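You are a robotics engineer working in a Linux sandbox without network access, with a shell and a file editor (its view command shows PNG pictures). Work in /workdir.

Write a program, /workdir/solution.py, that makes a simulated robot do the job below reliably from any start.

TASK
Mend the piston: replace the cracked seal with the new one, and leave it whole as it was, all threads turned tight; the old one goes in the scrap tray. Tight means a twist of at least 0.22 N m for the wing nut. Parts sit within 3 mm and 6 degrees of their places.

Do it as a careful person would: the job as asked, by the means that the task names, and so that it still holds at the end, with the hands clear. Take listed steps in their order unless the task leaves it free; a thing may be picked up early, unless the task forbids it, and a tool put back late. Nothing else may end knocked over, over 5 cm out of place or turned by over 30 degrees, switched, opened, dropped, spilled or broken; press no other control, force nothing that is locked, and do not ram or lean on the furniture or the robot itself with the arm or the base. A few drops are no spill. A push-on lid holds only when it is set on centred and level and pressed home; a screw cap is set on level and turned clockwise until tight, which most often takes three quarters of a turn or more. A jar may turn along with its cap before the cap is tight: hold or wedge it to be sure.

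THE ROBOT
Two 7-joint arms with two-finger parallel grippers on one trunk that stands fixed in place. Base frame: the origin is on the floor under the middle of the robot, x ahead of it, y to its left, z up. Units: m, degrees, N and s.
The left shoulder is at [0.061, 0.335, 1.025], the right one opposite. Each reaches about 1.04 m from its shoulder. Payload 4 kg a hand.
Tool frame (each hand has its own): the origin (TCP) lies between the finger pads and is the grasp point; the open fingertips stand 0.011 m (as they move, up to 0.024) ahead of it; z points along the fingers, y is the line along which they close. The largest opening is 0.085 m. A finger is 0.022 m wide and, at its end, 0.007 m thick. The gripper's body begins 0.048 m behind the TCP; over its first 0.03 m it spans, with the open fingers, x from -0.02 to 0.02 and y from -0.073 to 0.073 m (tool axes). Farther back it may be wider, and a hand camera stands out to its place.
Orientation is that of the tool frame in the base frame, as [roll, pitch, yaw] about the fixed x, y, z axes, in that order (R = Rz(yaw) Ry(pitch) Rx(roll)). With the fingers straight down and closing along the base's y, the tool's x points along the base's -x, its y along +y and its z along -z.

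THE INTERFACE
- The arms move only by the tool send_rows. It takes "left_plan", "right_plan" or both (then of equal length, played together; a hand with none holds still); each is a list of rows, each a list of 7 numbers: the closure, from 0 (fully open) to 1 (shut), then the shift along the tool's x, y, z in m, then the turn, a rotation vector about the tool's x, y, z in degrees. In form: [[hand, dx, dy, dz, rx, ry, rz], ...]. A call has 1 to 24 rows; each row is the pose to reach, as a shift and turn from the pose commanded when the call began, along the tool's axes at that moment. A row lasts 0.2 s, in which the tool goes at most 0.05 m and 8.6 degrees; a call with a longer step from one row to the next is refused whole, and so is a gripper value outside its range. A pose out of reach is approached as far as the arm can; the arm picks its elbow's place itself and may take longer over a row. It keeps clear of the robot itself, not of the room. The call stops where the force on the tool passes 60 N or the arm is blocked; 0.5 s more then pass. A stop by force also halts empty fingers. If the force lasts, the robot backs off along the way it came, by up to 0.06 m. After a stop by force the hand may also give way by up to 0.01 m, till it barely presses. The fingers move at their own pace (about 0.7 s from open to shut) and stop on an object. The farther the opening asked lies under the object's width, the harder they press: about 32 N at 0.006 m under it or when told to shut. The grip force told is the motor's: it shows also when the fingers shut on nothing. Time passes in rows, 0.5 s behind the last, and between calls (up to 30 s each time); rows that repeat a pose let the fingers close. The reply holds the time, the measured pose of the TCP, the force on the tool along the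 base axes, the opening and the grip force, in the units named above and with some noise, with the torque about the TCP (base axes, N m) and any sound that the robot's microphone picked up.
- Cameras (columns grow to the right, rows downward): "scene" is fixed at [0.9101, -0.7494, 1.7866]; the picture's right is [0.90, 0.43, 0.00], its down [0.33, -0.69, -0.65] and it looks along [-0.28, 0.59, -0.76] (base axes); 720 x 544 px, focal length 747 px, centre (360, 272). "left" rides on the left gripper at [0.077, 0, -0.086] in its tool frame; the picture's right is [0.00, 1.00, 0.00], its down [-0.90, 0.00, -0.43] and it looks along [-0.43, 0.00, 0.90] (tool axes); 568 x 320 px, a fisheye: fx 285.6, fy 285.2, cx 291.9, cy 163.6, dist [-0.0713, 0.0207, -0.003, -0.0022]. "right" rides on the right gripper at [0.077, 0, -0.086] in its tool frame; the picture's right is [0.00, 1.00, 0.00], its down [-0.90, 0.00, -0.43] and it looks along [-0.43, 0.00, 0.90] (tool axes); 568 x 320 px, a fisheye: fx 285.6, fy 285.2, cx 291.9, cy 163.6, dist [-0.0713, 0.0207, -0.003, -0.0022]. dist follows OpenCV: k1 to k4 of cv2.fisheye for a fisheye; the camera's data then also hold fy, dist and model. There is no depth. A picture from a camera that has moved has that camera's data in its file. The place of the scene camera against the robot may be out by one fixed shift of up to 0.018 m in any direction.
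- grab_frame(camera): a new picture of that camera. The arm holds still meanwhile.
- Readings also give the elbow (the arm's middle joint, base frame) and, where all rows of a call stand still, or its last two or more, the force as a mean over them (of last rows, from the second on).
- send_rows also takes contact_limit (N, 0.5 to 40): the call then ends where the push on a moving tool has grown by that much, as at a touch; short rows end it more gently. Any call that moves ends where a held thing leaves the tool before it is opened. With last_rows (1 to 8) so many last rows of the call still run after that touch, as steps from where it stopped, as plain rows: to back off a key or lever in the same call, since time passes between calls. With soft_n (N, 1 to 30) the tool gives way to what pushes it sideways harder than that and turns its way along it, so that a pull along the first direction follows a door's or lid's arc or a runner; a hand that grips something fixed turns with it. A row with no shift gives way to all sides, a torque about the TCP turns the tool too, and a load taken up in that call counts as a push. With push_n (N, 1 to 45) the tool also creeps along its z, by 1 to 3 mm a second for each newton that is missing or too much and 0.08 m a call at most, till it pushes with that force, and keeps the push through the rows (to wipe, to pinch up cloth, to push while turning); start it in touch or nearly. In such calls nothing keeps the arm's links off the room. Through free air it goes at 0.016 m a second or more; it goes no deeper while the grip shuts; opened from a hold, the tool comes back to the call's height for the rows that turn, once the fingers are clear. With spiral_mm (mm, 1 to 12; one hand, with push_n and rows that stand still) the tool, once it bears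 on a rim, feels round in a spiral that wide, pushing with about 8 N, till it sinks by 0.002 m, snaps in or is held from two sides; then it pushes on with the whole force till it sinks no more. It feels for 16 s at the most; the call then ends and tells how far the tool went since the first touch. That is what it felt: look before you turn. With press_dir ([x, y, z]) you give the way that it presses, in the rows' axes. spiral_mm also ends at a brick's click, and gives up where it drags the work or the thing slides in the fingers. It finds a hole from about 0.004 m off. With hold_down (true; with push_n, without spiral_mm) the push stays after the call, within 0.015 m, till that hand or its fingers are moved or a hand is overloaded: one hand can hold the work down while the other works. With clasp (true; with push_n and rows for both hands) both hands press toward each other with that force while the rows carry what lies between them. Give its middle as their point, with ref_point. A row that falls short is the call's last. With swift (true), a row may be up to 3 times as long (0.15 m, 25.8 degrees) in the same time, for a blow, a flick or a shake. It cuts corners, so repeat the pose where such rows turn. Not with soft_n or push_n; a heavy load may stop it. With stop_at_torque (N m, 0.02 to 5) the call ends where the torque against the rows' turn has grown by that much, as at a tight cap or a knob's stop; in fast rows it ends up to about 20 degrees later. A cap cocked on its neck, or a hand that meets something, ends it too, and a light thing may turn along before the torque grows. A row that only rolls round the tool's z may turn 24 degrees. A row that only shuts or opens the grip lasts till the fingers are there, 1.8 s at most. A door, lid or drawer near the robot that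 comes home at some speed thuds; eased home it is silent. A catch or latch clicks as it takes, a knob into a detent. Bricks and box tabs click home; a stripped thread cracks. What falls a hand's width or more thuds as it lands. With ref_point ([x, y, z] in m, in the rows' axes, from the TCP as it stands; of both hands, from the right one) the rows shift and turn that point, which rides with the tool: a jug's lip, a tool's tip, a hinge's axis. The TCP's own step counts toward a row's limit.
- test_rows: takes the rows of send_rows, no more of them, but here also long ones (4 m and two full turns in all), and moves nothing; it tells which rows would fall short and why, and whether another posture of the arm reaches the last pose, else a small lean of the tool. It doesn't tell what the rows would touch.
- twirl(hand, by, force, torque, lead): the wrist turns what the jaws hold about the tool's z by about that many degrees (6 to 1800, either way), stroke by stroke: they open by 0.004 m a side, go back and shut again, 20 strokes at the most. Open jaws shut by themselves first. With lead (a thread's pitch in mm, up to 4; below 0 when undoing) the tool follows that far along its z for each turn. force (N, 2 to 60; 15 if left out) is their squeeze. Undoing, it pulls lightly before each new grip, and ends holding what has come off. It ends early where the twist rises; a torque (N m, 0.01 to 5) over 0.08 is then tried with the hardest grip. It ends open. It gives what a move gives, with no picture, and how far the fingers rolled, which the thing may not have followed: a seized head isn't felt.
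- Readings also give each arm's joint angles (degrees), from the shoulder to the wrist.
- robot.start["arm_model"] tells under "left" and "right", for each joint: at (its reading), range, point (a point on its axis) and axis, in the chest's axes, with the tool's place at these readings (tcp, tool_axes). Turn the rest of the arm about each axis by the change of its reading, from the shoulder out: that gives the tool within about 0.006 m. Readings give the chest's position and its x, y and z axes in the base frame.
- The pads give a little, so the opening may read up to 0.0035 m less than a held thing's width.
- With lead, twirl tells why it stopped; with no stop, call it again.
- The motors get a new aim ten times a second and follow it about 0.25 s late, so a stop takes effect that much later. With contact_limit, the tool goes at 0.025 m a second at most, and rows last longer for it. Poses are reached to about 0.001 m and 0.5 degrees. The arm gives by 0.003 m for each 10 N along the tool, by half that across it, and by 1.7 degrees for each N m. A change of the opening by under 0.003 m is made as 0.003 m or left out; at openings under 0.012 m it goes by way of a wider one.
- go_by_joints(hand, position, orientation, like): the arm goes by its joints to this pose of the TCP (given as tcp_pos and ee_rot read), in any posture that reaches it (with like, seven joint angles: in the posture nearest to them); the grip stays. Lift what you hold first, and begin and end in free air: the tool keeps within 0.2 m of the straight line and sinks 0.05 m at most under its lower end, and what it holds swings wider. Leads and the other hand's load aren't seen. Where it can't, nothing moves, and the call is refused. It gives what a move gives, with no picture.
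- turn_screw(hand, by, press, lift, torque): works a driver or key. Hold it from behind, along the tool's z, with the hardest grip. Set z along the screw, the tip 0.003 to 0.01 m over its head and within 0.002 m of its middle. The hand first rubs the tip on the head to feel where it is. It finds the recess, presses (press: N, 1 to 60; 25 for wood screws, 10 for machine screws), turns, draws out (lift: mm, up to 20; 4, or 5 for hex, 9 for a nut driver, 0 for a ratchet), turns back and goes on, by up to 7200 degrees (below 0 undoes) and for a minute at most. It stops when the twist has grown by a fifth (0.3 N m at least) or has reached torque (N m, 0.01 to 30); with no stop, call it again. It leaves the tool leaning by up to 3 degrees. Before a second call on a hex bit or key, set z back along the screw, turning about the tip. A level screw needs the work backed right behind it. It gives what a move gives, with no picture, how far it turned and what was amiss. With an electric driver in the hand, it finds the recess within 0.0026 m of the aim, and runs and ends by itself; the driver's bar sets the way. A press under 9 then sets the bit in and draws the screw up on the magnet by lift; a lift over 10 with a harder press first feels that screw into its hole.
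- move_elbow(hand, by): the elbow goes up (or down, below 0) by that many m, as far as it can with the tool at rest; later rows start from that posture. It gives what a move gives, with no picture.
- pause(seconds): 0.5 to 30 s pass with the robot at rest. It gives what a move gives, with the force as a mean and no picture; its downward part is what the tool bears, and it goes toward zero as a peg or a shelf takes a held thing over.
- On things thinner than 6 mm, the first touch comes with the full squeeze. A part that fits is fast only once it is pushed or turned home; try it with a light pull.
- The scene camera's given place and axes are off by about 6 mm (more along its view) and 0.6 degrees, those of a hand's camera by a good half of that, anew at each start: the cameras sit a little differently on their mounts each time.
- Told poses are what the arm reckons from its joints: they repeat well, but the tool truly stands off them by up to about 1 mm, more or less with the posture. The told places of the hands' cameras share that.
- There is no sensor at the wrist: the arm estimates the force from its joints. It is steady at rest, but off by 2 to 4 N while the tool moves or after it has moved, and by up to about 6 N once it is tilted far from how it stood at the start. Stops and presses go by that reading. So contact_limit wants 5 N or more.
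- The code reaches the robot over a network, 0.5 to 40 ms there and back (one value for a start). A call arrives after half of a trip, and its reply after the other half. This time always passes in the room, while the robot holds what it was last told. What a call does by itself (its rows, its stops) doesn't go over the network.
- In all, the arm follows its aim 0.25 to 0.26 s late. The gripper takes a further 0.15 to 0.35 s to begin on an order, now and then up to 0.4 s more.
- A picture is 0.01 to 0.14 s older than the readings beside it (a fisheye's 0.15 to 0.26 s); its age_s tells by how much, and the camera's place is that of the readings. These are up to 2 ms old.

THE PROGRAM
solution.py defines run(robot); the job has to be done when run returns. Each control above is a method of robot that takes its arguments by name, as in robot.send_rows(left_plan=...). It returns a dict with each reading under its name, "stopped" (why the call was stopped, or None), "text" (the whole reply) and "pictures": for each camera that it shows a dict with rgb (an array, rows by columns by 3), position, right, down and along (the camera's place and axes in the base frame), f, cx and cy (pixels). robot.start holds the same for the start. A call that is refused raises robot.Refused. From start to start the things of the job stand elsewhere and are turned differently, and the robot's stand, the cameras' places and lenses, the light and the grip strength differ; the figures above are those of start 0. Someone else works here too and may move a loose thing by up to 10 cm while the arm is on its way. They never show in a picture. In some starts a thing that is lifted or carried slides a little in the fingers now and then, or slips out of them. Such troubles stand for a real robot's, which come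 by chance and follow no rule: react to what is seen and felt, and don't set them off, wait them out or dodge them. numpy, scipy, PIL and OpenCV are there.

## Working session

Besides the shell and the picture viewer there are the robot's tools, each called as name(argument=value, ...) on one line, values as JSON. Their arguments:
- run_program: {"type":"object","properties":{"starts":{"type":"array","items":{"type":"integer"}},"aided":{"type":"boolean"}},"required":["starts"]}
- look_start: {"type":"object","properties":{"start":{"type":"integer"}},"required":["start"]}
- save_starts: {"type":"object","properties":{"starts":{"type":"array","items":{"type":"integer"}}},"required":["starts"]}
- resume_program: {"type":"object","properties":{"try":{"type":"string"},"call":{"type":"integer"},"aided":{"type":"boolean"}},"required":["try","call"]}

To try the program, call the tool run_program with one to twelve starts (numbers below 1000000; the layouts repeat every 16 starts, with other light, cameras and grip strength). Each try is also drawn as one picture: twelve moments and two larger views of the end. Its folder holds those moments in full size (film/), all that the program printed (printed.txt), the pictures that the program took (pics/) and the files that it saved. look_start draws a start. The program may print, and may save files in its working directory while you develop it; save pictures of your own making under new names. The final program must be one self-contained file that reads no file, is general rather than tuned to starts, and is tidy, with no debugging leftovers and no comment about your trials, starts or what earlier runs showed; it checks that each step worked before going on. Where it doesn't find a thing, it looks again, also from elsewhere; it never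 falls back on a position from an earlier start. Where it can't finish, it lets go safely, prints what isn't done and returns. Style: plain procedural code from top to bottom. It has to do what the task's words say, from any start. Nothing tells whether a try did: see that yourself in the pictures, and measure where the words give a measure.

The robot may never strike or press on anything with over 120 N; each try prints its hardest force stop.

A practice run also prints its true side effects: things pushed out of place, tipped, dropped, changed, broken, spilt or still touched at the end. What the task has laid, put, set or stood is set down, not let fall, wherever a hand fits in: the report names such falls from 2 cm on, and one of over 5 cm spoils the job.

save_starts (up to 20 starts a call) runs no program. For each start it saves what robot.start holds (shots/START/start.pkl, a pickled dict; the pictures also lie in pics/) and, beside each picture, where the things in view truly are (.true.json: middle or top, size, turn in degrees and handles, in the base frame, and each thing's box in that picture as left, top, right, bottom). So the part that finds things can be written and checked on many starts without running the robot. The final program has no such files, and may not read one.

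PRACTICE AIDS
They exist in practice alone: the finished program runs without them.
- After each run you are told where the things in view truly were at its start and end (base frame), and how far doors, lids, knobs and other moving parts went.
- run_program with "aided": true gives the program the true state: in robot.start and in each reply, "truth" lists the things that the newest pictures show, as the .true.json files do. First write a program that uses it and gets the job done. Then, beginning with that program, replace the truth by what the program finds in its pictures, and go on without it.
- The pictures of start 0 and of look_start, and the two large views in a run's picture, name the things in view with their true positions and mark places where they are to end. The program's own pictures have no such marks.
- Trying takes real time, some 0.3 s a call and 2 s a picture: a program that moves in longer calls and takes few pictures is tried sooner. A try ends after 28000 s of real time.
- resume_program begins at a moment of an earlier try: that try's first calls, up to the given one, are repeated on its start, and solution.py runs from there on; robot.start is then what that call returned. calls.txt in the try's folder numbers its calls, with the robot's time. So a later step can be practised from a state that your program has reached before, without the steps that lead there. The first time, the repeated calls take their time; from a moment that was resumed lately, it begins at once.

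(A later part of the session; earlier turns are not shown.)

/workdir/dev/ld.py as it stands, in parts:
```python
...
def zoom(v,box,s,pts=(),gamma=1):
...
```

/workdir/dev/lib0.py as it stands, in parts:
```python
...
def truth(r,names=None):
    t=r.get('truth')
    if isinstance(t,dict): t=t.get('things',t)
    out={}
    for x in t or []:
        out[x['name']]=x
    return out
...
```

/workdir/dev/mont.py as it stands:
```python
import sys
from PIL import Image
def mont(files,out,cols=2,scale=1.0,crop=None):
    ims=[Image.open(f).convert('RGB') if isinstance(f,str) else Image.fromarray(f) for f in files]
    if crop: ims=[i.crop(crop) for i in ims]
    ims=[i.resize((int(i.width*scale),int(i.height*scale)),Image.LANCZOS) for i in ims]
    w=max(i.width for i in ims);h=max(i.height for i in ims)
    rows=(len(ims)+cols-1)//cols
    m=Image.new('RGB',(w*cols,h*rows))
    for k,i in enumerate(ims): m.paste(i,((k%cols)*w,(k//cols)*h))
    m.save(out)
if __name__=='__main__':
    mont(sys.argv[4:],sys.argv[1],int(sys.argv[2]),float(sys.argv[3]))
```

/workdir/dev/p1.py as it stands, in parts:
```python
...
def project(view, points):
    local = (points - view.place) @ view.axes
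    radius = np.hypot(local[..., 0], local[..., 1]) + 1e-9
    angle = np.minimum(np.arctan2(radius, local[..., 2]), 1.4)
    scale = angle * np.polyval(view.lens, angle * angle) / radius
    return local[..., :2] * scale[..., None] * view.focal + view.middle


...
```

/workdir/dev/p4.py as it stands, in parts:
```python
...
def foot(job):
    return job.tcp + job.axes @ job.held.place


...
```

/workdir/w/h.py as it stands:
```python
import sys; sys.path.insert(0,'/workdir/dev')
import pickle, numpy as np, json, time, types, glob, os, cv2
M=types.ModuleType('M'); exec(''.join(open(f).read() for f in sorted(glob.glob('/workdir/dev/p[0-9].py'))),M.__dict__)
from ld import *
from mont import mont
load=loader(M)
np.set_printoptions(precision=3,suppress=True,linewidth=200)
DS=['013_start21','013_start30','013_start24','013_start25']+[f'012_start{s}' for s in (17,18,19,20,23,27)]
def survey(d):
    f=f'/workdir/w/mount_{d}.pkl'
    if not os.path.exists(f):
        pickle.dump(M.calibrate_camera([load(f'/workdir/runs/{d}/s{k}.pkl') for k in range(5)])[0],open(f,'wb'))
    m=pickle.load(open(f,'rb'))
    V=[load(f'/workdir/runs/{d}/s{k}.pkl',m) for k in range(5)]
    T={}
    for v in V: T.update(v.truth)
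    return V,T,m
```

View /workdir/w/a.png

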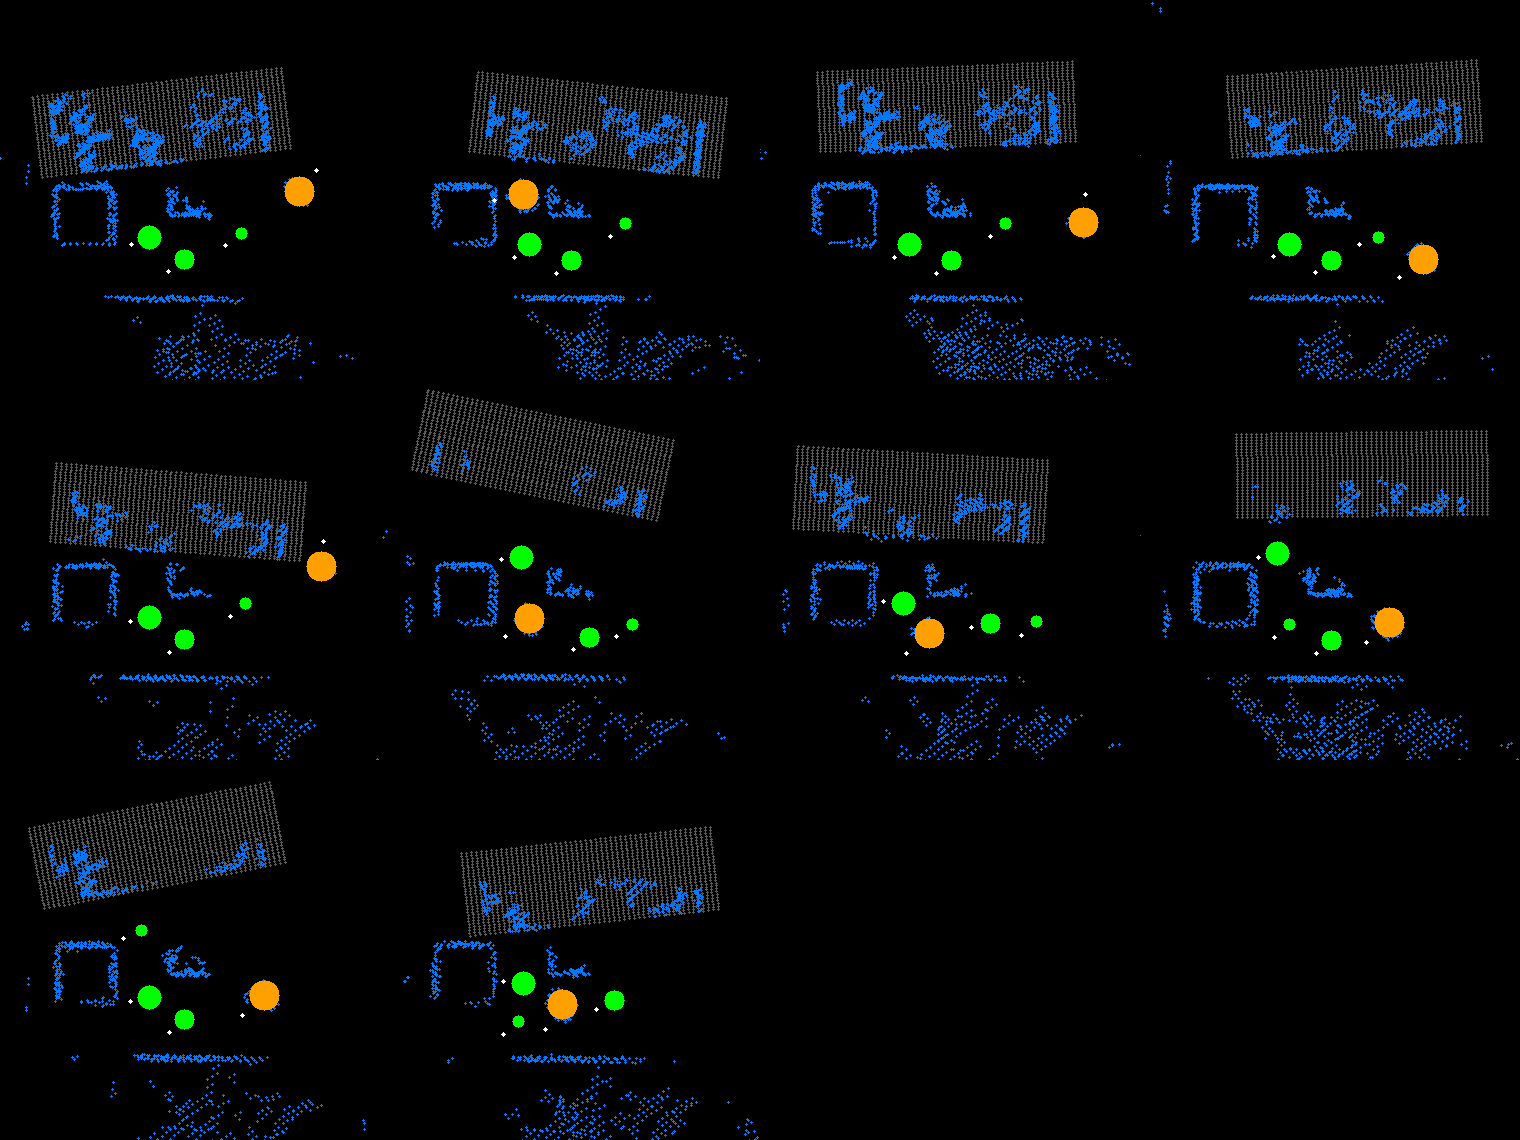

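run_program(starts=[0,17,30,27], aided=true)

```text
start 0: the program ran to its end; ended at 29 s after 19 calls; force stops 0; side effects: none; picture: runs/014_start0/film.png
truly, at the start (base frame, m): new seal middle [0.826, -0.158, 0.729], turned 62.0 degrees; backing plate middle [0.677, -0.075, 0.825], turned -43.0 degrees; spacer sleeve middle [0.677, -0.075, 0.835], turned -43.0 degrees; wing nut middle [0.677, -0.075, 0.852], turned -43.0 degrees; cracked seal middle [0.677, -0.075, 0.811], turned -43.0 degrees; scrap top [0.503, 0.046, 0.724], turned -43.0 degrees; scrap tray middle [0.503, 0.046, 0.731], turned -43.0 degrees; piston body middle [0.677, -0.075, 0.791], turned -43.0 degrees
truly, at the end (base frame, m): new seal middle [0.826, -0.158, 0.729], turned 62.0 degrees; backing plate middle [0.677, -0.075, 0.825], turned -43.0 degrees; spacer sleeve middle [0.677, -0.075, 0.835], turned -43.0 degrees; wing nut middle [0.677, -0.075, 0.852], turned -43.0 degrees; cracked seal middle [0.677, -0.075, 0.811], turned -43.0 degrees; scrap top [0.503, 0.046, 0.724], turned -43.0 degrees; piston body middle [0.677, -0.075, 0.791], turned -43.0 degrees; scrap tray middle [0.503, 0.046, 0.731], turned -43.0 degrees
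Not done: the hand did not get to its place (out of reach).
calls 19 clock 29.2 real 45

start 17: the program ran to its end; ended at 422 s after 247 calls; force stops 0; side effects: none; picture: runs/014_start17/film.png
truly, at the start (base frame, m): new seal middle [0.89, -0.235, 0.729], turned -134.0 degrees; backing plate middle [0.677, -0.075, 0.825], turned -43.0 degrees; spacer sleeve middle [0.677, -0.075, 0.835], turned -43.0 degrees; wing nut middle [0.677, -0.075, 0.852], turned -43.0 degrees; cracked seal middle [0.677, -0.075, 0.811], turned -43.0 degrees; scrap top [0.503, 0.047, 0.724], turned -43.0 degrees; scrap tray middle [0.503, 0.047, 0.731], turned -43.0 degrees; piston body middle [0.677, -0.075, 0.791], turned -43.0 degrees; piston leaflet middle [0.769, 0.054, 0.853], turned -47.0 degrees
truly, at the end (base frame, m): new seal middle [0.676, -0.075, 0.811], turned -133.0 degrees; backing plate middle [0.677, -0.075, 0.825], turned -47.0 degrees; spacer sleeve middle [0.677, -0.075, 0.835], turned -45.0 degrees; wing nut middle [0.677, -0.075, 0.86], turned -25.0 degrees; cracked seal middle [0.502, 0.047, 0.733], turned -44.0 degrees; scrap top [0.503, 0.047, 0.724], turned -43.0 degrees; piston body middle [0.677, -0.075, 0.791], turned -43.0 degrees; scrap tray middle [0.503, 0.047, 0.731], turned -43.0 degrees; piston leaflet middle [0.769, 0.054, 0.853], turned -47.0 degrees
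Trying again: the hand did not get to its place (out of reach).
Not done: the wing nut was not found.
calls 247 clock 422.3 real 549

start 30: the program ran to its end; ended at 321 s after 149 calls; force stops 0; side effects: none; picture: runs/014_start30/film.png
truly, at the start (base frame, m): new seal middle [0.617, -0.004, 0.729], turned 28.0 degrees; backing plate middle [0.677, -0.075, 0.825], turned -43.0 degrees; spacer sleeve middle [0.677, -0.075, 0.835], turned -43.0 degrees; wing nut middle [0.677, -0.075, 0.852], turned -43.0 degrees; cracked seal middle [0.677, -0.075, 0.811], turned -43.0 degrees; scrap top [0.503, 0.046, 0.724], turned -43.0 degrees; scrap tray middle [0.503, 0.046, 0.731], turned -43.0 degrees; piston body middle [0.677, -0.075, 0.791], turned -43.0 degrees
truly, at the end (base frame, m): new seal middle [0.617, -0.004, 0.729], turned 28.0 degrees; backing plate middle [0.677, -0.076, 0.825], turned -42.0 degrees; spacer sleeve middle [0.677, -0.076, 0.835], turned -35.0 degrees; wing nut middle [0.586, -0.154, 0.732], turned -39.0 degrees; cracked seal middle [0.677, -0.076, 0.811], turned -42.0 degrees; scrap top [0.503, 0.046, 0.724], turned -43.0 degrees; piston body middle [0.677, -0.075, 0.791], turned -42.0 degrees; scrap tray middle [0.503, 0.046, 0.731], turned -43.0 degrees; piston leaflet middle [0.832, 0.014, 0.853], turned -49.0 degrees
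Trying again: there is no level ground for the wing nut here.
Trying again: the spacer sleeve is not in the fingers.
Trying again: the hand can't get at the spacer sleeve.
Trying again: the hand can't get at the spacer sleeve.
Trying again: the hand can't get at the spacer sleeve.
Not done: the spacer sleeve could not be put in its place.
calls 149 clock 321.1 real 435

start 27: the program ran to its end; ended at 44 s after 29 calls; force stops 0; side effects: none; picture: runs/014_start27/film.png
truly, at the start (base frame, m): new seal middle [0.605, -0.129, 0.729], turned -81.0 degrees; backing plate middle [0.677, -0.075, 0.825], turned -43.0 degrees; spacer sleeve middle [0.677, -0.075, 0.835], turned -43.0 degrees; wing nut middle [0.677, -0.075, 0.852], turned -43.0 degrees; cracked seal middle [0.677, -0.075, 0.811], turned -43.0 degrees; scrap top [0.503, 0.047, 0.724], turned -43.0 degrees; piston body middle [0.677, -0.075, 0.791], turned -43.0 degrees; scrap tray middle [0.503, 0.047, 0.731], turned -43.0 degrees
truly, at the end (base frame, m): new seal middle [0.605, -0.129, 0.729], turned -81.0 degrees; backing plate middle [0.677, -0.075, 0.825], turned -43.0 degrees; spacer sleeve middle [0.677, -0.075, 0.835], turned -43.0 degrees; wing nut middle [0.677, -0.075, 0.852], turned -43.0 degrees; cracked seal middle [0.677, -0.075, 0.811], turned -43.0 degrees; scrap top [0.503, 0.047, 0.724], turned -43.0 degrees; piston body middle [0.677, -0.075, 0.791], turned -43.0 degrees; scrap tray middle [0.503, 0.047, 0.731], turned -43.0 degrees; piston leaflet middle [0.824, 0.027, 0.853], turned -36.0 degrees
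Not done: the wing nut was not seen on the piston.
calls 29 clock 43.5 real 58
```

```bash
cd /workdir/runs; cut -c1-200 014_start0/log.txt | tail -9; echo; cut -c1-200 014_start27/log.txt | tail -12; echo; cut -c1-230 014_start30/log.txt | sed -n '18,32p;50,100p'
```

```text
 15   12.9 send  [530.7, -0.6, 1059.4] [-179.9, 9.9, 180.0] w 0.0853 F [-0.1, -0.7, 0.1] Mz 0.04 j7 123.2 right joints allow a turn about the tool's z of: [330.0, -60.0]
 17   13.9    mount [-3.4, -0.1, 7.6, -4.5, 0.3, -0.5] 0.71
 17   13.9    piston ([812.8, -157.8, 721.0], [135.8, -82.8, -81.0])
 17   13.9    tray None 1.2s
 17   13.9    find new seal NONE true [826.0, -158.0, 720.0] (62.0, 0) 1.5s
 17   13.9 >> measure_piston
 18   26.5 send  [762.8, -130.9, 862.8] [179.9, 2.1, 170.4] w 0.0853 F [-0.9, 1.4, -0.7] Mz 0.28 j7 153.4 right hand out of reach, approached as far as the arm can: row 10 (row 10: joint 4 at its end 
 18   26.5 PRINT Not done: the hand did not get to its place (out of reach).
 19   29.2 send  [529.3, -200.3, 1059.8] [179.8, 0.2, 179.7] w 0.0853 F [0.6, 0.6, -0.7] Mz 0.26 j7 144.6 right joints allow a turn about the tool's z of: [350.0, -60.0]

 17   15.8    tray None 1.3s
 17   15.8    find new seal NONE true [605.0, -129.0, 720.0] (-81.0, 0) 1.0s
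 17   15.8 >> measure_piston
 18   27.1 send  [609.3, -130.7, 816.8] [179.8, -0.1, 175.7] w 0.0853 F [-0.5, 0.0, 0.3] Mz -0.08 j7 130.5 right joints allow a turn about the tool's z of: [360.0, -50.0]
 21   31.1 send  [609.3, -129.6, 817.3] [-179.9, -0.1, 85.0] w 0.0853 F [-0.8, -1.0, 0.6] Mz -0.11 j7 51.7 right joints allow a turn about the tool's z of: [270.0, -140.0]
 24   35.3 send  [608.8, -130.0, 816.3] [179.9, -0.2, -4.3] w 0.0853 F [-0.5, -0.4, 0.2] Mz 0.06 j7 -23.9 right joints allow a turn about the tool's z of: [180.0, -230.0]
 26   36.3    piston ([605.4, -128.8, 718.1], [-71.6, -53.8, -83.9])
 26   36.3    find wing nut NONE true [677.0, -75.0, 841.0] (-43.0, 0) 0.0s
 26   36.3 PRINT Not done: the wing nut was not seen on the piston.
 27   37.6 send  [608.9, -130.0, 826.6] [179.9, -0.1, -4.2] w 0.0853 F [-1.1, -0.9, 0.1] Mz -0.05 j7 -23.8 right joints allow a turn about the tool's z of: [180.0, -230.0]
 28   42.4 send  [539.4, -190.3, 1031.9] [179.7, 0.3, 156.8] w 0.0853 F [-0.6, -1.2, -0.8] Mz -0.15 j7 122.9 right joints allow a turn about the tool's z of: [330.0, -80.0]
 29   43.5 send  [530.0, -200.0, 1059.2] [-179.8, -0.1, -179.9] w 0.0853 F [0.3, -0.7, -0.8] Mz -0.14 j7 145.2 right joints allow a turn about the tool's z of: [350.0, -60.0]

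 26   39.6    find wing nut [676.6, -75.7, 841.3] err [-0.4, -0.7, 0.3] axis [0.0, 0.0] yaw 136 true (-43.0, 0) score 0.24 0.1s
 26   39.6 >> unscrew_nut
 27   44.3 send  [676.9, -76.2, 896.2] [179.9, 0.1, 136.4] w 0.054 F [0.0, 1.6, -0.3] Mz -0.11 j7 101.4 right joints allow a turn about the tool's z of: [300.0, -80.0]
 28   46.5 send {'contact_limit': 6} [676.9, -75.3, 866.4] [-180.0, 0.1, 136.2] w 0.054 F [-1.0, 0.5, 0.0] Mz 0.07 j7 100.3 right joints allow a turn about the tool's z of: [300.0, -80.0]
 29   48.0 send  [676.8, -75.2, 866.6] [-180.0, 0.1, 136.2] w 0.0173 F [-1.5, 0.5, 0.3] Mz 0.06 j7 100.3 right joints allow a turn about the tool's z of: [300.0, -80.0]
 30   49.1 send  [676.8, -75.4, 866.8] [-179.8, 0.1, 177.7] w 0.0173 F [-1.6, 0.6, 0.7] Mz -0.05 j7 134.8 right joints allow a turn about the tool's z of: [330.0, -40.0]
 31   55.2 send  [676.8, -74.8, 866.1] [179.9, 0.1, -2.2] w 0.0175 F [-0.7, 1.8, -0.6] Mz -0.12 j7 -5.9 right joints allow a turn about the tool's z of: [170.0, -190.0]
 32   58.4 send  [677.2, -75.1, 866.8] [-179.9, -0.1, 177.5] w 0.0173 F [-1.5, 0.2, -0.8] Mz -0.28 j7 136.1 right joints allow a turn about the tool's z of: [330.0, -40.0]
 33   64.5 send  [677.1, -74.8, 868.4] [-180.0, 0.1, -2.4] w 0.0173 F [-0.8, 1.4, 2.3] Mz -0.12 j7 -7.3 right joints allow a turn about the tool's z of: [170.0, -200.0]
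 34   67.6 send  [677.1, -75.1, 869.2] [-180.0, -0.1, 177.7] w 0.0173 F [0.6, 1.3, 2.4] Mz -0.22 j7 136.6 right joints allow a turn about the tool's z of: [330.0, -40.0]
 35   73.3 send  [677.2, -74.8, 867.5] [179.9, 0.2, -2.4] w 0.0173 F [0.3, 0.4, -0.2] Mz -0.03 j7 -7.1 right joints allow a turn about the tool's z of: [170.0, -200.0]
 36   76.5 send  [677.2, -75.2, 868.5] [-179.9, 0.1, 177.7] w 0.0173 F [-0.9, 0.0, -0.3] Mz -0.04 j7 136.4 right joints allow a turn about the tool's z of: [330.0, -40.0]
 37   81.9 send  [676.8, -75.0, 867.8] [179.9, 0.1, -2.5] w 0.0175 F [-0.6, 0.6, -1.9] Mz -0.13 j7 -7.1 right joints allow a turn about the tool's z of: [170.0, -200.0]
 38   85.0 send  [677.0, -75.2, 868.8] [-179.9, 0.0, 177.9] w 0.0173 F [-1.8, -0.3, -1.2] Mz -0.19 j7 136.8 right joints allow a turn about the tool's z of: [330.0, -40.0]
 39   90.2 send  [676.7, -74.8, 868.8] [179.9, 0.2, -2.3] w 0.0173 F [-0.7, 0.1, 1.2] Mz -0.03 j7 -8.2 right joints allow a turn about the tool's z of: [170.0, -200.0]
 57  168.5 send  [677.3, -74.7, 874.2] [179.9, 0.2, -2.3] w 0.0173 F [-1.5, 0.4, -1.0] Mz -0.02 j7 -9.0 right joints allow a turn about the tool's z of: [170.0, -200.0]
 58  171.7 send  [676.9, -75.3, 874.1] [-180.0, 0.0, 177.9] w 0.0173 F [-0.1, 0.4, 0.2] Mz -0.08 j7 137.0 right joints allow a turn about the tool's z of: [330.0, -40.0]
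 59  173.0 send  [676.9, -74.9, 882.1] [-180.0, 0.1, 177.7] w 0.0173 F [-0.7, -0.1, -2.5] Mz -0.09 j7 137.2 right joints allow a turn about the tool's z of: [330.0, -40.0]
 61  174.0    piston ([676.9, -76.3, 801.6], [-0.1, -0.3, -0.4])
 62  174.8 send  [676.9, -74.9, 882.0] [-180.0, 0.1, 177.7] w 0.0173 F [-0.9, -0.1, -2.5] Mz -0.09 j7 137.2 right joints allow a turn about the tool's z of: [330.0, -40.0]
 62  174.8 >> set_aside
 63  175.7 send  [676.7, -74.4, 912.0] [-180.0, 0.1, 177.8] w 0.0173 F [0.1, 1.8, -2.0] Mz -0.13 j7 138.8 right joints allow a turn about the tool's z of: [330.0, -40.0]
 64  177.3 send  [666.7, -196.5, 910.6] [-179.7, -0.1, 147.5] w 0.0173 F [-0.9, 0.3, -0.6] Mz -0.04 j7 112.9 right joints allow a turn about the tool's z of: [320.0, -70.0]
 66  178.3    find wing nut [667.6, -197.3, 882.0] err [1.6, -1.3, -3.0] axis [1.1, 1.0] yaw -38 true (-38.0, 0) score 0.37 0.7s
 66  178.3 >> set_down
 67  181.1 send  [665.9, -193.7, 768.2] [178.9, 0.5, 147.6] w 0.0173 F [-1.5, 0.3, -0.1] Mz 0.01 j7 107.6 right joints allow a turn about the tool's z of: [340.0, -70.0]
 68  183.0 send {'contact_limit': 6} [665.9, -195.0, 745.6] [178.8, 0.5, 147.6] w 0.0173 F [-0.8, 1.7, 2.5] Mz 0.06 j7 106.6 right joints allow a turn about the tool's z of: [340.0, -70.0]
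 68  183.0 PRINT Trying again: there is no level ground for the wing nut here.
 69  185.3 send  [665.4, -196.2, 910.1] [178.9, 0.4, 147.6] w 0.0173 F [-0.8, 0.2, -2.7] Mz -0.17 j7 112.1 right joints allow a turn about the tool's z of: [320.0, -70.0]
 69  185.3 >> set_aside
 70  186.7 send  [585.9, -154.5, 911.3] [178.9, 0.5, 147.6] w 0.0173 F [-0.9, 0.1, -0.5] Mz -0.14 j7 100.3 right joints allow a turn about the tool's z of: [340.0, -90.0]
 72  187.7    find wing nut [586.8, -154.7, 884.1] err [0.8, -0.7, -1.9] axis [-0.7, 0.3] yaw -39 true (-38.0, 1) score 0.39 0.7s
 72  187.7 >> set_down
 73  190.5 send  [586.0, -154.3, 767.5] [178.8, -0.6, 147.5] w 0.0173 F [-0.1, 1.8, 0.2] Mz 0.04 j7 95.0 right joints allow a turn about the tool's z of: [340.0, -90.0]
 74  192.7 send {'contact_limit': 6} [586.4, -155.0, 745.8] [179.1, -0.3, 147.5] w 0.0173 F [0.3, 1.1, 2.0] Mz -0.02 j7 94.0 right joints allow a turn about the tool's z of: [350.0, -90.0] stopped in row 7 (right hand): the force 
 75  193.8 send  [586.3, -155.1, 745.7] [179.1, -0.3, 147.5] w 0.0281 F [0.0, 1.0, 1.6] Mz -0.01 j7 94.0 right joints allow a turn about the tool's z of: [350.0, -90.0]
 76  194.9 send  [586.4, -155.6, 800.9] [179.1, -0.3, 147.5] w 0.0281 F [-1.8, 0.8, -1.7] Mz -0.14 j7 96.5 right joints allow a turn about the tool's z of: [340.0, -90.0]
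 78  195.9    find wing nut [585.8, -154.8, 720.2] err [-0.2, -0.8, 0.2] axis [0.0, 0.0] yaw 141 true (-39.0, 0) score 0.34 0.2s
 78  195.9 >> pick_up spacer sleeve
 79  198.0 send  [585.8, -155.3, 911.5] [179.1, -0.3, 147.5] w 0.0281 F [-0.7, 2.0, -1.5] Mz -0.26 j7 101.6 right joints allow a turn about the tool's z of: [340.0, -80.0]
 80  199.5 send  [677.0, -74.9, 910.3] [-179.8, -0.1, 147.9] w 0.0379 F [-2.0, -0.5, 0.4] Mz -0.09 j7 110.4 right joints allow a turn about the tool's z of: [300.0, -70.0]
 82  200.6    find spacer sleeve [676.6, -76.3, 829.8] err [-0.4, -0.3, 0.8] axis [0.0, 0.0] yaw 0 true (-42.0, 0) score 0.48 0.0s
 83  201.3 send  [676.4, -76.3, 911.0] [-180.0, 0.1, 147.9] w 0.0379 F [-0.9, 1.7, -0.4] Mz -0.13 j7 110.0 right joints allow a turn about the tool's z of: [300.0, -70.0]
 84  204.9 send {'contact_limit': 6} [676.5, -76.7, 853.1] [-179.9, 0.1, 147.8] w 0.0379 F [-0.8, 0.8, 0.5] Mz -0.12 j7 107.8 right joints allow a turn about the tool's z of: [310.0, -70.0]
 85  206.0 send  [676.3, -75.9, 854.3] [-180.0, 0.1, 147.9] w 0.0236 F [-2.3, 1.1, -0.5] Mz -0.12 j7 107.7 right joints allow a turn about the tool's z of: [310.0, -70.0]
 86  207.3 send  [676.5, -75.6, 866.2] [-180.0, 0.1, 147.9] w 0.0236 F [-0.5, 0.7, -2.8] Mz -0.05 j7 108.3 right joints allow a turn about the tool's z of: [300.0, -70.0]
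 87  208.4 send  [676.7, -76.1, 910.6] [-180.0, 0.1, 147.9] w 0.0221 F [-1.0, 1.9, -2.1] Mz -0.17 j7 110.4 right joints allow a turn about the tool's z of: [300.0, -70.0]
 87  208.4 >> set_aside
 88  208.9 send  [680.6, -82.4, 911.1] [180.0, 0.1, 148.4] w 0.012 F [-0.8, 1.9, 0.1] Mz -0.08 j7 111.7 right joints allow a turn about the tool's z of: [300.0, -60.0] stopped in row 1 (right hand): the held thing left the tool; t
 88  208.9 PRINT Trying again: the spacer sleeve is not in the fingers.
 88  208.9 >> look_for spacer sleeve
 89  211.0 send  [528.6, -279.9, 1060.0] [179.9, 10.2, -179.9] w 0.0848 F [0.7, 1.0, -0.3] Mz -0.19 j7 144.0 right joints allow a turn about the tool's z of: [350.0, -60.0]
 92  212.9 send  [529.4, -210.1, 1060.0] [-179.9, 9.9, 179.9] w 0.0848 F [-0.9, 0.2, 0.2] Mz -0.1 j7 135.6 right joints allow a turn about the tool's z of: [340.0, -60.0]
 95  214.9 send  [530.8, -140.4, 1059.8] [-179.7, 10.0, 179.9] w 0.0848 F [-1.2, 0.1, -0.4] Mz -0.04 j7 128.4 right joints allow a turn about the tool's z of: [330.0, -60.0]
 98  216.8 send  [529.8, -70.1, 1059.5] [-179.7, 10.0, 179.9] w 0.0848 F [0.3, 0.0, -0.6] Mz -0.09 j7 122.0 right joints allow a turn about the tool's z of: [330.0, -60.0]
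101  218.8 send  [529.3, 0.4, 1060.0] [-179.8, 9.9, 180.0] w 0.0848 F [-1.5, 0.2, -1.1] Mz -0.11 j7 118.7 right joints allow a turn about the tool's z of: [320.0, -60.0]
103  219.8    tray ([502.9, 44.6, 720.2], [-0.1, -1.4, 0.2]) 1.2s
103  219.8    find spacer sleeve [619.5, -3.7, 720.1] err [-57.5, 72.3, -108.9] axis [0.0, 0.0] yaw 0 true (-35.0, 0) score 0.52 11.7s
103  219.8 >> pick_up spacer sleeve
103  219.8 PRINT Trying again: the hand can't get at the spacer sleeve.
103  219.8 >> look_for spacer sleeve
104  238.3 send  [532.1, -279.6, 1058.4] [180.0, 10.0, -180.0] w 0.0848 F [-1.0, 1.4, -0.3] Mz -0.22 j7 144.0 right joints allow a turn about the tool's z of: [350.0, -60.0]
107  240.3 send  [529.3, -209.9, 1060.4] [180.0, 9.9, -180.0] w 0.0848 F [-1.5, 0.4, 0.0] Mz -0.1 j7 136.0 right joints allow a turn about the tool's z of: [340.0, -60.0]
110  243.0 send  [529.2, -142.2, 1060.0] [179.9, 9.9, 180.0] w 0.0848 F [-1.1, 0.4, -0.2] Mz -0.14 j7 129.0 right joints allow a turn about the tool's z of: [330.0, -60.0]
113  244.9 send  [530.5, -70.3, 1059.4] [-179.6, 10.0, -180.0] w 0.0848 F [-1.3, 0.3, 0.2] Mz -0.08 j7 122.4 right joints allow a turn about the tool's z of: [330.0, -60.0]
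116  247.0 send  [529.7, 0.1, 1059.0] [-179.9, 9.8, -179.9] w 0.0848 F [-0.5, 1.1, -0.9] Mz -0.19 j7 119.1 right joints allow a turn about the tool's z of: [320.0, -60.0]
```

```bash
cd /workdir/runs; sed -i 's/ex = \[l for l in r\["text"\].split("\\n") if not l.startswith(("left", "right_", "chest", "clock"))\]/ex = [l for l in r["text"].split("\\n") if not l.startswith(("left", "right_", "chest", "clock", "right joints"))]/' ../dev/wrap.py; cat > ../w/lg.sh <<'E'
#!/bin/bash
sed -e "s/right joints allow a turn about the tool's z of: \[[^]]*\]//" -e "s/{'contact_limit': 6}/CL/" -e 's/ send / /' -e 's/(right hand): the//' -e 's/; the commanded.*//' -e 's/, /,/g' /workdir/runs/$1/log.txt
E
chmod +x ../w/lg.sh; ../w/lg.sh 014_start17 | awk '$1>=58 && $1<=205' | cut -c1-170
```

```text
 58  166.3  [678.1,-73.8,874.3] [-179.9,0.1,178.0] w 0.0158 F [-2.2,-2.5,-1.3] Mz -0.1 j7 138.2 
 59  167.8  [677.9,-73.3,882.6] [180.0,0.1,177.9] w 0.0158 F [-1.2,-0.3,-0.7] Mz -0.18 j7 138.3 
 61  168.8    piston ([678.3,-75.1,800.2],[1.3,-0.1,-1.8])
 62  169.5  [677.8,-73.4,882.3] [-179.9,0.1,177.9] w 0.0158 F [-1.3,-0.2,-0.8] Mz -0.18 j7 138.3 
 62  169.5 >> set_aside
 63  170.6  [678.3,-72.9,910.5] [-179.9,0.1,177.9] w 0.0158 F [-0.5,-0.2,-1.8] Mz -0.19 j7 139.9 
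 64  172.2  [597.1,-165.6,909.7] [179.8,-0.2,177.9] w 0.0158 F [0.2,-0.9,0.8] Mz 0.04 j7 133.1 
 66  173.2    find wing nut [600.7,-165.7,879.0] err [3.7,-0.7,-5.0] axis [4.3,-0.1] yaw -25 true (-25.0,1) score 0.31 0.6s
 66  173.2 >> set_down
 67  175.8  [592.9,-164.5,770.7] [179.9,4.1,177.8] w 0.0158 F [-1.4,-1.4,-2.3] Mz 0.09 j7 121.5 
 68  178.1 CL [592.0,-165.1,746.2] [179.9,4.1,177.8] w 0.0158 F [-1.4,0.0,1.0] Mz -0.02 j7 120.2  stopped in row 7  force on the tool changed by as much as was asked
 69  179.3  [591.9,-165.1,746.2] [179.9,4.1,177.8] w 0.0281 F [-1.5,0.0,0.9] Mz -0.02 j7 120.2 
 70  181.2  [591.9,-165.6,800.6] [179.9,4.1,177.8] w 0.0281 F [-1.1,1.5,1.5] Mz -0.15 j7 123.3 
 72  182.2    find wing nut [594.6,-165.3,720.3] err [0.6,-0.3,0.3] axis [0.0,0.0] yaw 154 true (-25.0,0) score 0.27 0.2s
 72  182.2 >> pick_up spacer sleeve
 73  184.2  [591.2,-165.5,910.2] [179.9,4.1,177.8] w 0.0281 F [-1.7,1.1,-1.7] Mz -0.34 j7 129.5 
 74  186.4  [677.7,-76.3,910.8] [179.8,0.2,177.8] w 0.0382 F [-2.7,0.3,-1.2] Mz -0.09 j7 140.1 
 76  187.4    find spacer sleeve [676.6,-75.4,831.3] err [-0.4,-0.4,2.3] axis [0.0,0.0] yaw 0 true (-43.0,0) score 0.44 0.0s
 77  188.3  [677.4,-75.0,910.6] [179.8,0.1,177.8] w 0.0382 F [-2.2,0.7,0.0] Mz -0.15 j7 140.1 
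 78  191.8 CL [676.4,-75.7,853.9] [-179.5,-0.3,177.8] w 0.0382 F [-1.4,-0.2,0.6] Mz 0.22 j7 137.3 
 79  193.1  [676.4,-75.7,854.0] [-179.6,-0.2,177.8] w 0.023 F [-1.5,-0.2,1.2] Mz 0.22 j7 137.3 
 80  194.4  [676.1,-76.0,866.1] [-179.6,-0.2,177.8] w 0.023 F [-1.3,-0.8,-0.6] Mz -0.04 j7 137.8 
 81  195.6  [676.1,-75.8,910.6] [-179.6,-0.3,177.8] w 0.023 F [-1.6,1.0,-0.3] Mz -0.16 j7 140.0 
 81  195.6 >> set_aside
 82  197.9  [727.7,-184.0,910.7] [-179.5,-0.2,177.8] w 0.023 F [-0.6,0.4,1.3] Mz -0.14 j7 153.7 
 84  198.9    find spacer sleeve [729.2,-184.5,886.3] err [1.2,-0.5,0.3] axis [0.6,0.5] yaw 0 true (-45.0,0) score 0.47 0.1s
 84  198.9 >> set_down
 85  201.1  [726.9,-185.2,765.0] [179.9,0.4,177.7] w 0.023 F [-1.9,0.3,-0.3] Mz -0.19 j7 147.1 
 86  203.2 CL [726.0,-184.8,744.9] [179.9,0.4,177.7] w 0.023 F [-0.4,0.8,0.2] Mz -0.04 j7 146.7  stopped in row 7  force on the tool changed by as much as was asked
 87  205.1  [726.0,-184.7,743.7] [179.9,0.4,177.7] w 0.0364 F [-0.8,1.0,1.8] Mz -0.04 j7 146.7 
 88  206.2  [726.2,-184.6,798.2] [179.9,0.4,177.8] w 0.0364 F [-2.3,-1.2,-0.2] Mz -0.09 j7 147.9 
 90  207.2    find spacer sleeve [727.3,-184.7,720.1] err [1.3,-0.7,0.1] axis [0.0,0.0] yaw 0 true (-45.0,0) score 0.57 0.0s
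 90  207.2 >> pick_up backing plate
 91  209.0  [726.0,-185.0,910.8] [179.9,0.4,177.8] w 0.0364 F [-1.1,0.0,1.3] Mz 0.03 j7 152.8 
 92  210.3  [677.8,-75.3,909.9] [-179.9,-0.1,177.8] w 0.0623 F [-2.0,-0.3,1.7] Mz 0.06 j7 140.4 
 93  211.0  [678.1,-74.7,896.8] [180.0,-0.2,177.8] w 0.0623 F [-2.8,-0.5,0.2] Mz -0.13 j7 139.9 
 95  212.0    find backing plate [677.6,-75.2,820.0] err [0.6,-0.2,0.0] axis [0.0,0.0] yaw 0 true (-43.0,0) score 0.44 0.1s
 96  212.9  [678.1,-74.8,896.7] [179.9,-0.2,177.8] w 0.0623 F [-2.9,-0.6,-0.2] Mz -0.14 j7 139.9 
 97  216.2 CL [677.3,-76.0,841.2] [179.9,0.3,177.9] w 0.0623 F [-0.8,-2.5,1.1] Mz -0.11 j7 137.3 
 98  217.3  [677.2,-75.3,842.1] [-179.9,0.4,177.9] w 0.0468 F [-1.1,-1.0,-1.9] Mz 0.03 j7 137.3 
 99  218.6  [677.5,-75.9,853.2] [-179.8,0.4,177.8] w 0.0464 F [-1.4,-0.1,-3.3] Mz -0.22 j7 137.7 
100  219.7  [676.9,-75.1,910.0] [-179.8,0.3,177.9] w 0.0464 F [-1.6,0.0,-3.3] Mz 0.09 j7 140.2 
100  219.7 >> set_aside
101  221.0  [557.7,-85.9,910.7] [179.9,0.4,177.8] w 0.0464 F [0.7,-0.4,-0.4] Mz -0.11 j7 123.9 
103  222.0    find backing plate [558.7,-85.4,887.9] err [1.7,0.6,-1.1] axis [-1.3,0.1] yaw 0 true (-47.0,0) score 0.46 0.1s
103  222.0 >> set_down
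104  224.3  [557.6,-85.5,762.9] [179.7,-0.9,177.9] w 0.0464 F [-0.6,-1.3,-2.8] Mz 0.11 j7 118.6 
105  226.3 CL [558.8,-84.9,742.4] [179.7,-0.8,177.9] w 0.0464 F [-1.3,-0.5,-0.4] Mz -0.14 j7 117.8  stopped in row 7  force on the tool changed by as much as was asked
106  227.5  [558.4,-85.4,742.5] [179.8,-1.3,177.9] w 0.0601 F [-1.7,-0.6,-1.0] Mz -0.14 j7 118.3 
107  228.6  [558.0,-86.1,797.4] [179.8,-1.3,177.9] w 0.0601 F [-1.1,0.0,-0.2] Mz -0.11 j7 120.4 
109  229.6    find backing plate [557.7,-85.3,720.1] err [1.7,-0.3,0.1] axis [0.0,0.0] yaw 0 true (-47.0,0) score 0.55 0.1s
109  229.6 >> pick_up cracked seal
110  231.4  [557.7,-85.5,910.6] [179.8,-1.2,177.8] w 0.0601 F [-1.2,-0.5,-1.5] Mz -0.02 j7 125.2 
111  233.2  [678.1,-75.4,909.7] [-179.9,-0.1,177.9] w 0.0727 F [-0.9,-0.3,1.0] Mz -0.09 j7 140.9 
112  234.1  [678.4,-75.2,876.6] [-179.9,-0.1,177.9] w 0.0727 F [-0.3,0.0,0.3] Mz -0.1 j7 139.0 
114  235.1    find cracked seal [676.8,-76.7,802.4] err [0.8,-0.7,0.4] axis [0.0,0.0] yaw 0 true (-44.0,0) score 0.48 0.1s
115  235.9  [676.6,-76.3,876.5] [-179.9,-0.1,177.8] w 0.0727 F [-1.5,-0.3,-0.1] Mz 0.0 j7 138.6 
116  239.2 CL [676.7,-76.5,821.4] [180.0,0.3,177.4] w 0.0727 F [-1.5,-0.6,-0.8] Mz 0.0 j7 136.0 
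117  240.5  [676.7,-76.6,821.7] [179.5,0.2,177.4] w 0.0583 F [-2.5,-0.8,-0.6] Mz -0.1 j7 136.1 
118  241.9  [676.7,-76.7,833.9] [179.6,0.2,177.4] w 0.0583 F [-1.9,0.0,-1.4] Mz -0.02 j7 136.5 
119  243.2  [677.0,-76.3,910.6] [179.5,0.2,177.4] w 0.0583 F [0.6,0.5,-0.6] Mz -0.15 j7 139.8 
119  243.2 >> scrap
120  245.1  [504.1,41.3,909.4] [180.0,0.2,177.3] w 0.0583 F [-1.6,-2.2,-1.0] Mz -0.15 j7 112.3 
122  246.1    find cracked seal [505.6,41.3,889.5] err [1.6,-0.7,0.5] axis [-0.7,1.3] yaw 0 true (-44.0,2) score 0.49 0.1s
122  246.1    tray ([502.8,46.3,718.3],[-0.2,-0.7,-1.7]) 0.2s
122  246.1 >> set_down
123  248.5  [502.6,46.1,762.4] [178.8,-0.5,177.7] w 0.0583 F [-0.8,-0.9,0.4] Mz -0.15 j7 107.2 
124  250.4 CL [502.0,46.9,744.3] [178.9,-0.5,177.3] w 0.0583 F [-1.6,1.9,2.2] Mz -0.03 j7 106.2  stopped in row 7  force on the tool changed by as much as was asked
125  251.9  [502.0,47.0,744.3] [179.4,-0.4,177.3] w 0.0706 F [-2.2,-0.4,-0.1] Mz -0.04 j7 106.1 
126  253.0  [502.0,46.1,799.4] [179.3,-0.4,177.3] w 0.0706 F [-1.2,-0.3,-0.6] Mz -0.16 j7 108.0 
128  254.0    find cracked seal [502.1,47.0,724.7] err [0.1,-0.0,0.7] axis [0.0,0.0] yaw 0 true (-44.0,0) score 0.55 0.1s
128  254.0 >> pick_up new seal
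129  255.8  [502.2,46.7,910.3] [179.3,-0.4,177.3] w 0.0706 F [-2.5,0.2,0.6] Mz -0.09 j7 112.6 
130  260.5  [885.3,-244.6,908.9] [-179.4,-47.8,57.6] w 0.0734 F [0.0,1.4,-1.9] Mz -0.18 j7 66.6 
131  261.9  [887.1,-244.1,798.0] [180.0,-48.1,57.7] w 0.0734 F [-0.9,1.1,-0.5] Mz -0.31 j7 72.9 
133  262.9    find new seal [889.8,-236.0,721.5] err [-0.2,-1.0,1.5] axis [0.0,0.0] yaw 0 true (-134.0,0) score 0.65 0.1s
134  263.8  [885.2,-243.9,797.2] [-180.0,-48.0,57.7] w 0.0734 F [-1.5,0.8,-2.0] Mz -0.29 j7 72.7 
135  267.1 CL [884.5,-243.3,741.3] [-180.0,-48.0,57.7] w 0.0734 F [0.0,0.8,-2.6] Mz -0.28 j7 76.4 
136  268.4  [884.5,-243.4,741.5] [-180.0,-48.0,57.7] w 0.0583 F [0.3,1.4,-1.5] Mz -0.3 j7 76.4 
137  269.7  [884.8,-242.9,754.0] [180.0,-48.0,57.6] w 0.0583 F [-0.8,2.7,-1.2] Mz -0.42 j7 75.5 
138  271.8  [885.2,-243.5,910.3] [-179.9,-47.9,57.6] w 0.0583 F [-1.0,1.0,-1.5] Mz -0.25 j7 66.0 
138  271.8 >> put_on_stud
139  274.2  [672.6,-84.1,910.8] [-179.9,-48.0,57.7] w 0.0583 F [1.7,2.5,-1.5] Mz -0.2 j7 49.0 
141  275.2    find new seal [677.5,-75.3,888.7] err [0.5,-0.3,-0.3] axis [-0.6,-2.9] yaw 0 true (-134.0,0) score 0.61 0.1s
142  276.5  [673.5,-81.9,884.2] [178.7,-45.4,58.9] w 0.0583 F [0.3,2.5,-2.1] Mz -0.32 j7 48.2 
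143  280.6 CL [673.2,-82.1,824.7] [178.5,-45.8,59.0] w 0.0583 F [0.7,1.7,-1.4] Mz -0.29 j7 50.3  stopped in row 17  force on the tool changed by as much as was asked
144  281.7  [672.8,-82.6,824.9] [178.6,-45.0,59.0] w 0.0706 F [1.3,2.9,-2.0] Mz -0.24 j7 49.9 
145  283.2  [672.9,-83.0,910.0] [178.6,-45.0,58.9] w 0.0706 F [0.6,-0.3,-1.6] Mz -0.1 j7 46.8 
147  284.2    find new seal [676.8,-75.1,804.7] err [0.8,-0.1,2.7] axis [0.0,0.0] yaw 0 true (-133.0,0) score 0.62 0.0s
147  284.2 >> pick_up backing plate
148  286.2  [557.5,-84.7,911.1] [-179.8,-0.2,57.6] w 0.0623 F [-0.2,-0.3,1.4] Mz -0.18 j7 19.9 
149  287.5  [557.9,-85.9,796.9] [-179.8,-0.1,57.6] w 0.0623 F [-0.9,-1.5,1.2] Mz -0.16 j7 17.5 
151  288.5    find backing plate [557.6,-85.0,720.1] err [1.6,0.0,0.1] axis [0.0,0.0] yaw 0 true (-47.0,0) score 0.49 0.1s
152  289.3  [557.6,-85.2,796.2] [179.9,0.3,57.6] w 0.0623 F [-1.9,0.2,0.3] Mz -0.23 j7 17.1 
153  292.6 CL [557.8,-84.9,741.3] [-179.8,0.0,58.1] w 0.0623 F [-0.9,0.7,-1.3] Mz -0.18 j7 16.8 
154  293.9  [558.0,-84.8,742.3] [179.9,-0.4,58.1] w 0.0464 F [-1.3,-0.2,1.7] Mz -0.17 j7 16.4 
155  295.2  [557.6,-84.7,754.1] [179.9,-0.4,58.1] w 0.0464 F [-0.9,-0.9,-1.3] Mz -0.06 j7 16.7 
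156  297.3  [558.0,-84.8,910.2] [179.9,-0.4,58.1] w 0.0464 F [-1.6,-0.7,-0.4] Mz -0.2 j7 20.6 
156  297.3 >> put_on_stud
157  298.9  [678.4,-74.9,909.4] [-179.6,0.0,58.1] w 0.0464 F [-1.2,0.8,-1.7] Mz 0.03 j7 29.7 
159  300.0    find backing plate [677.5,-76.5,886.8] err [0.5,-1.5,-0.2] axis [0.1,-1.4] yaw 0 true (-47.0,1) score 0.47 0.1s
160  301.2  [678.5,-73.0,884.1] [179.5,1.5,58.0] w 0.0464 F [-1.2,-1.0,-1.9] Mz -0.1 j7 28.6 
161  304.3 CL [679.4,-72.9,842.5] [179.5,0.8,58.0] w 0.0464 F [-1.8,-0.3,2.5] Mz -0.23 j7 27.9  stopped in row 12  force on the tool changed by as much as was asked
162  305.4  [679.4,-72.9,842.5] [179.5,0.8,58.0] w 0.0601 F [-1.7,0.0,2.2] Mz -0.24 j7 27.9 
163  306.7  [678.9,-72.2,909.7] [179.6,0.9,58.1] w 0.0601 F [-0.8,-0.4,0.2] Mz -0.22 j7 29.4 
165  307.7    find backing plate [677.0,-75.8,817.9] err [0.0,-0.8,-2.1] axis [0.0,0.0] yaw 0 true (-47.0,0) score 0.43 0.0s
165  307.7 >> pick_up spacer sleeve
166  309.3  [726.6,-184.4,910.6] [-179.6,0.0,57.5] w 0.0382 F [-0.8,-0.3,-0.7] Mz -0.25 j7 40.6 
167  310.6  [728.3,-186.2,799.5] [-179.9,0.1,57.6] w 0.0382 F [-1.0,-1.3,1.8] Mz -0.12 j7 38.9 
169  311.6    find spacer sleeve [727.1,-184.8,720.3] err [1.1,-0.8,0.3] axis [0.0,0.0] yaw 0 true (-45.0,0) score 0.41 0.0s
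170  312.4  [727.0,-184.9,799.1] [-180.0,0.1,58.1] w 0.0382 F [-1.2,0.1,-0.3] Mz -0.15 j7 39.2 
171  315.7 CL [727.6,-185.3,745.2] [-179.9,0.1,57.6] w 0.0382 F [-2.7,0.4,1.7] Mz -0.16 j7 38.4 
172  317.0  [727.6,-185.2,745.3] [-179.9,0.1,57.6] w 0.023 F [-2.7,0.5,1.9] Mz -0.16 j7 38.4 
173  318.3  [727.8,-185.1,757.6] [180.0,0.1,57.6] w 0.023 F [-0.9,-2.1,-0.2] Mz -0.33 j7 38.5 
174  320.4  [727.0,-185.5,909.4] [-179.9,0.1,57.6] w 0.023 F [-0.6,-1.3,0.0] Mz -0.1 j7 40.9 
174  320.4 >> put_on_stud
175  321.9  [677.8,-75.7,911.5] [180.0,0.1,57.6] w 0.023 F [0.7,-0.9,0.3] Mz -0.07 j7 29.0 
177  322.9    find spacer sleeve [677.7,-75.3,886.4] err [0.7,-0.3,0.4] axis [-1.1,-2.3] yaw 0 true (-45.0,0) score 0.35 0.1s
178  324.2  [678.7,-73.5,886.8] [179.6,2.5,57.5] w 0.023 F [-1.8,-1.4,-0.9] Mz -0.07 j7 28.5 
179  326.9 CL [679.4,-74.0,854.6] [179.6,2.5,57.5] w 0.023 F [-1.9,-1.4,2.7] Mz -0.28 j7 27.9  stopped in row 10  force on the tool changed by as much as was asked
180  328.0  [678.3,-74.0,854.7] [179.6,2.5,57.5] w 0.0364 F [-2.3,-2.5,1.0] Mz -0.28 j7 27.8 
181  329.1  [678.7,-74.8,909.4] [179.6,2.5,57.5] w 0.0364 F [-1.9,-0.3,0.1] Mz -0.14 j7 29.3 
183  330.1    find spacer sleeve [677.7,-74.9,829.5] err [0.7,0.1,0.5] axis [0.0,0.0] yaw 0 true (-45.0,0) score 0.44 0.0s
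183  330.1 >> pick_up wing nut
184  332.9  [594.9,-165.9,911.4] [180.0,0.3,-25.5] w 0.0302 F [-0.5,-1.0,0.7] Mz 0.0 j7 -43.4 
185  334.2  [595.2,-165.2,799.1] [179.9,0.4,-25.3] w 0.0302 F [-1.1,0.7,0.2] Mz -0.06 j7 -43.4 
187  335.2    find wing nut [595.2,-165.2,720.1] err [1.2,-0.2,0.1] axis [0.0,0.0] yaw 155 true (-25.0,0) score 0.32 0.2s
188  336.1  [594.5,-165.0,799.1] [179.8,-0.4,-25.3] w 0.0302 F [-0.9,-1.5,0.1] Mz -0.04 j7 -43.9 
189  339.4 CL [595.7,-165.2,744.7] [-179.8,0.0,-25.2] w 0.0302 F [-1.3,0.1,1.7] Mz -0.17 j7 -44.3 
190  340.7  [595.6,-165.3,745.6] [-179.8,0.0,-25.2] w 0.0173 F [-0.9,0.3,1.3] Mz -0.16 j7 -44.3 
191  342.0  [595.6,-164.8,757.9] [-179.8,-0.1,-25.2] w 0.0173 F [0.3,-0.2,-1.3] Mz 0.03 j7 -44.2 
192  344.1  [596.3,-164.9,909.6] [180.0,0.3,-25.2] w 0.0173 F [-2.3,-2.0,1.1] Mz -0.26 j7 -43.4 
192  344.1 >> put_on_stud
193  345.8  [678.6,-75.3,910.2] [-179.8,-0.1,-25.2] w 0.0173 F [-0.7,-0.2,0.2] Mz -0.14 j7 -48.0 
195  346.8    find wing nut [677.8,-75.3,885.5] err [0.8,-0.3,0.5] axis [0.5,-0.1] yaw 155 true (-25.0,0) score 0.26 0.6s
196  348.5  [678.1,-75.3,887.1] [-179.6,-0.5,-25.2] w 0.0173 F [-3.5,-1.9,1.7] Mz -0.2 j7 -48.1 
197  350.0 CL [678.8,-75.2,874.0] [-179.5,-0.6,-25.2] w 0.0173 F [-2.6,-1.8,6.7] Mz -0.16 j7 -48.1 
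198  351.6  [678.8,-75.2,874.0] [-179.5,-0.5,-25.2] w 0.0281 F [-1.8,-1.0,0.3] Mz -0.16 j7 -48.1 
199  352.5  [678.7,-75.2,905.4] [-179.5,-0.5,-25.2] w 0.0281 F [-2.1,-2.4,-2.9] Mz -0.2 j7 -48.0 
199  352.5 PRINT Trying again: the hand did not get to its place (out of reach).
200  353.2  [678.1,-74.9,910.7] [-179.5,-0.5,-25.2] w 0.0281 F [-2.1,0.2,-0.2] Mz -0.15 j7 -48.0 
200  353.2 >> look_for wing nut
201  357.9  [562.3,-234.6,1027.4] [-179.9,7.9,134.9] w 0.0853 F [-2.1,-0.3,0.9] Mz -0.11 j7 104.5 
202  359.6  [530.2,-280.0,1060.0] [180.0,10.2,180.0] w 0.0853 F [-3.1,0.7,-1.4] Mz -0.09 j7 154.7 
205  361.5  [530.1,-209.7,1059.7] [-179.9,10.1,179.7] w 0.0853 F [0.6,-1.2,-1.2] Mz -0.07 j7 144.4 
```

```bash
cd /workdir/w; cat > t.py <<'E'
from h import *
ims=[]
V,T,m=survey('013_start24')
for k in (1,2,5,8,9,10):
    v=load(f'/workdir/runs/013_start24/p{k}.pkl',m); t=v.truth['wing nut']
    c=M.project(v,foot(t)+.012*M.UP).astype(int); ims.append(zoom(v,(c[0]-50,c[1]-50,c[0]+50,c[1]+50),3.8,gamma=.8))
for f in ('014_start17/v066','014_start17/v072','014_start17/v187','014_start17/v195','014_start30/v066','014_start30/v078'):
    r=pickle.load(open(f'/workdir/runs/{f}.pkl','rb')); v=load(f'/workdir/runs/{f}.pkl',r['mount']); t=v.truth['wing nut']
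    c=M.project(v,foot(t)+.012*M.UP).astype(int); ims.append(zoom(v,(c[0]-50,c[1]-50,c[0]+50,c[1]+50),3.8,gamma=.8))
mont(ims,'a.png',4)
E
python3 t.py
```

```text
(no output)
```

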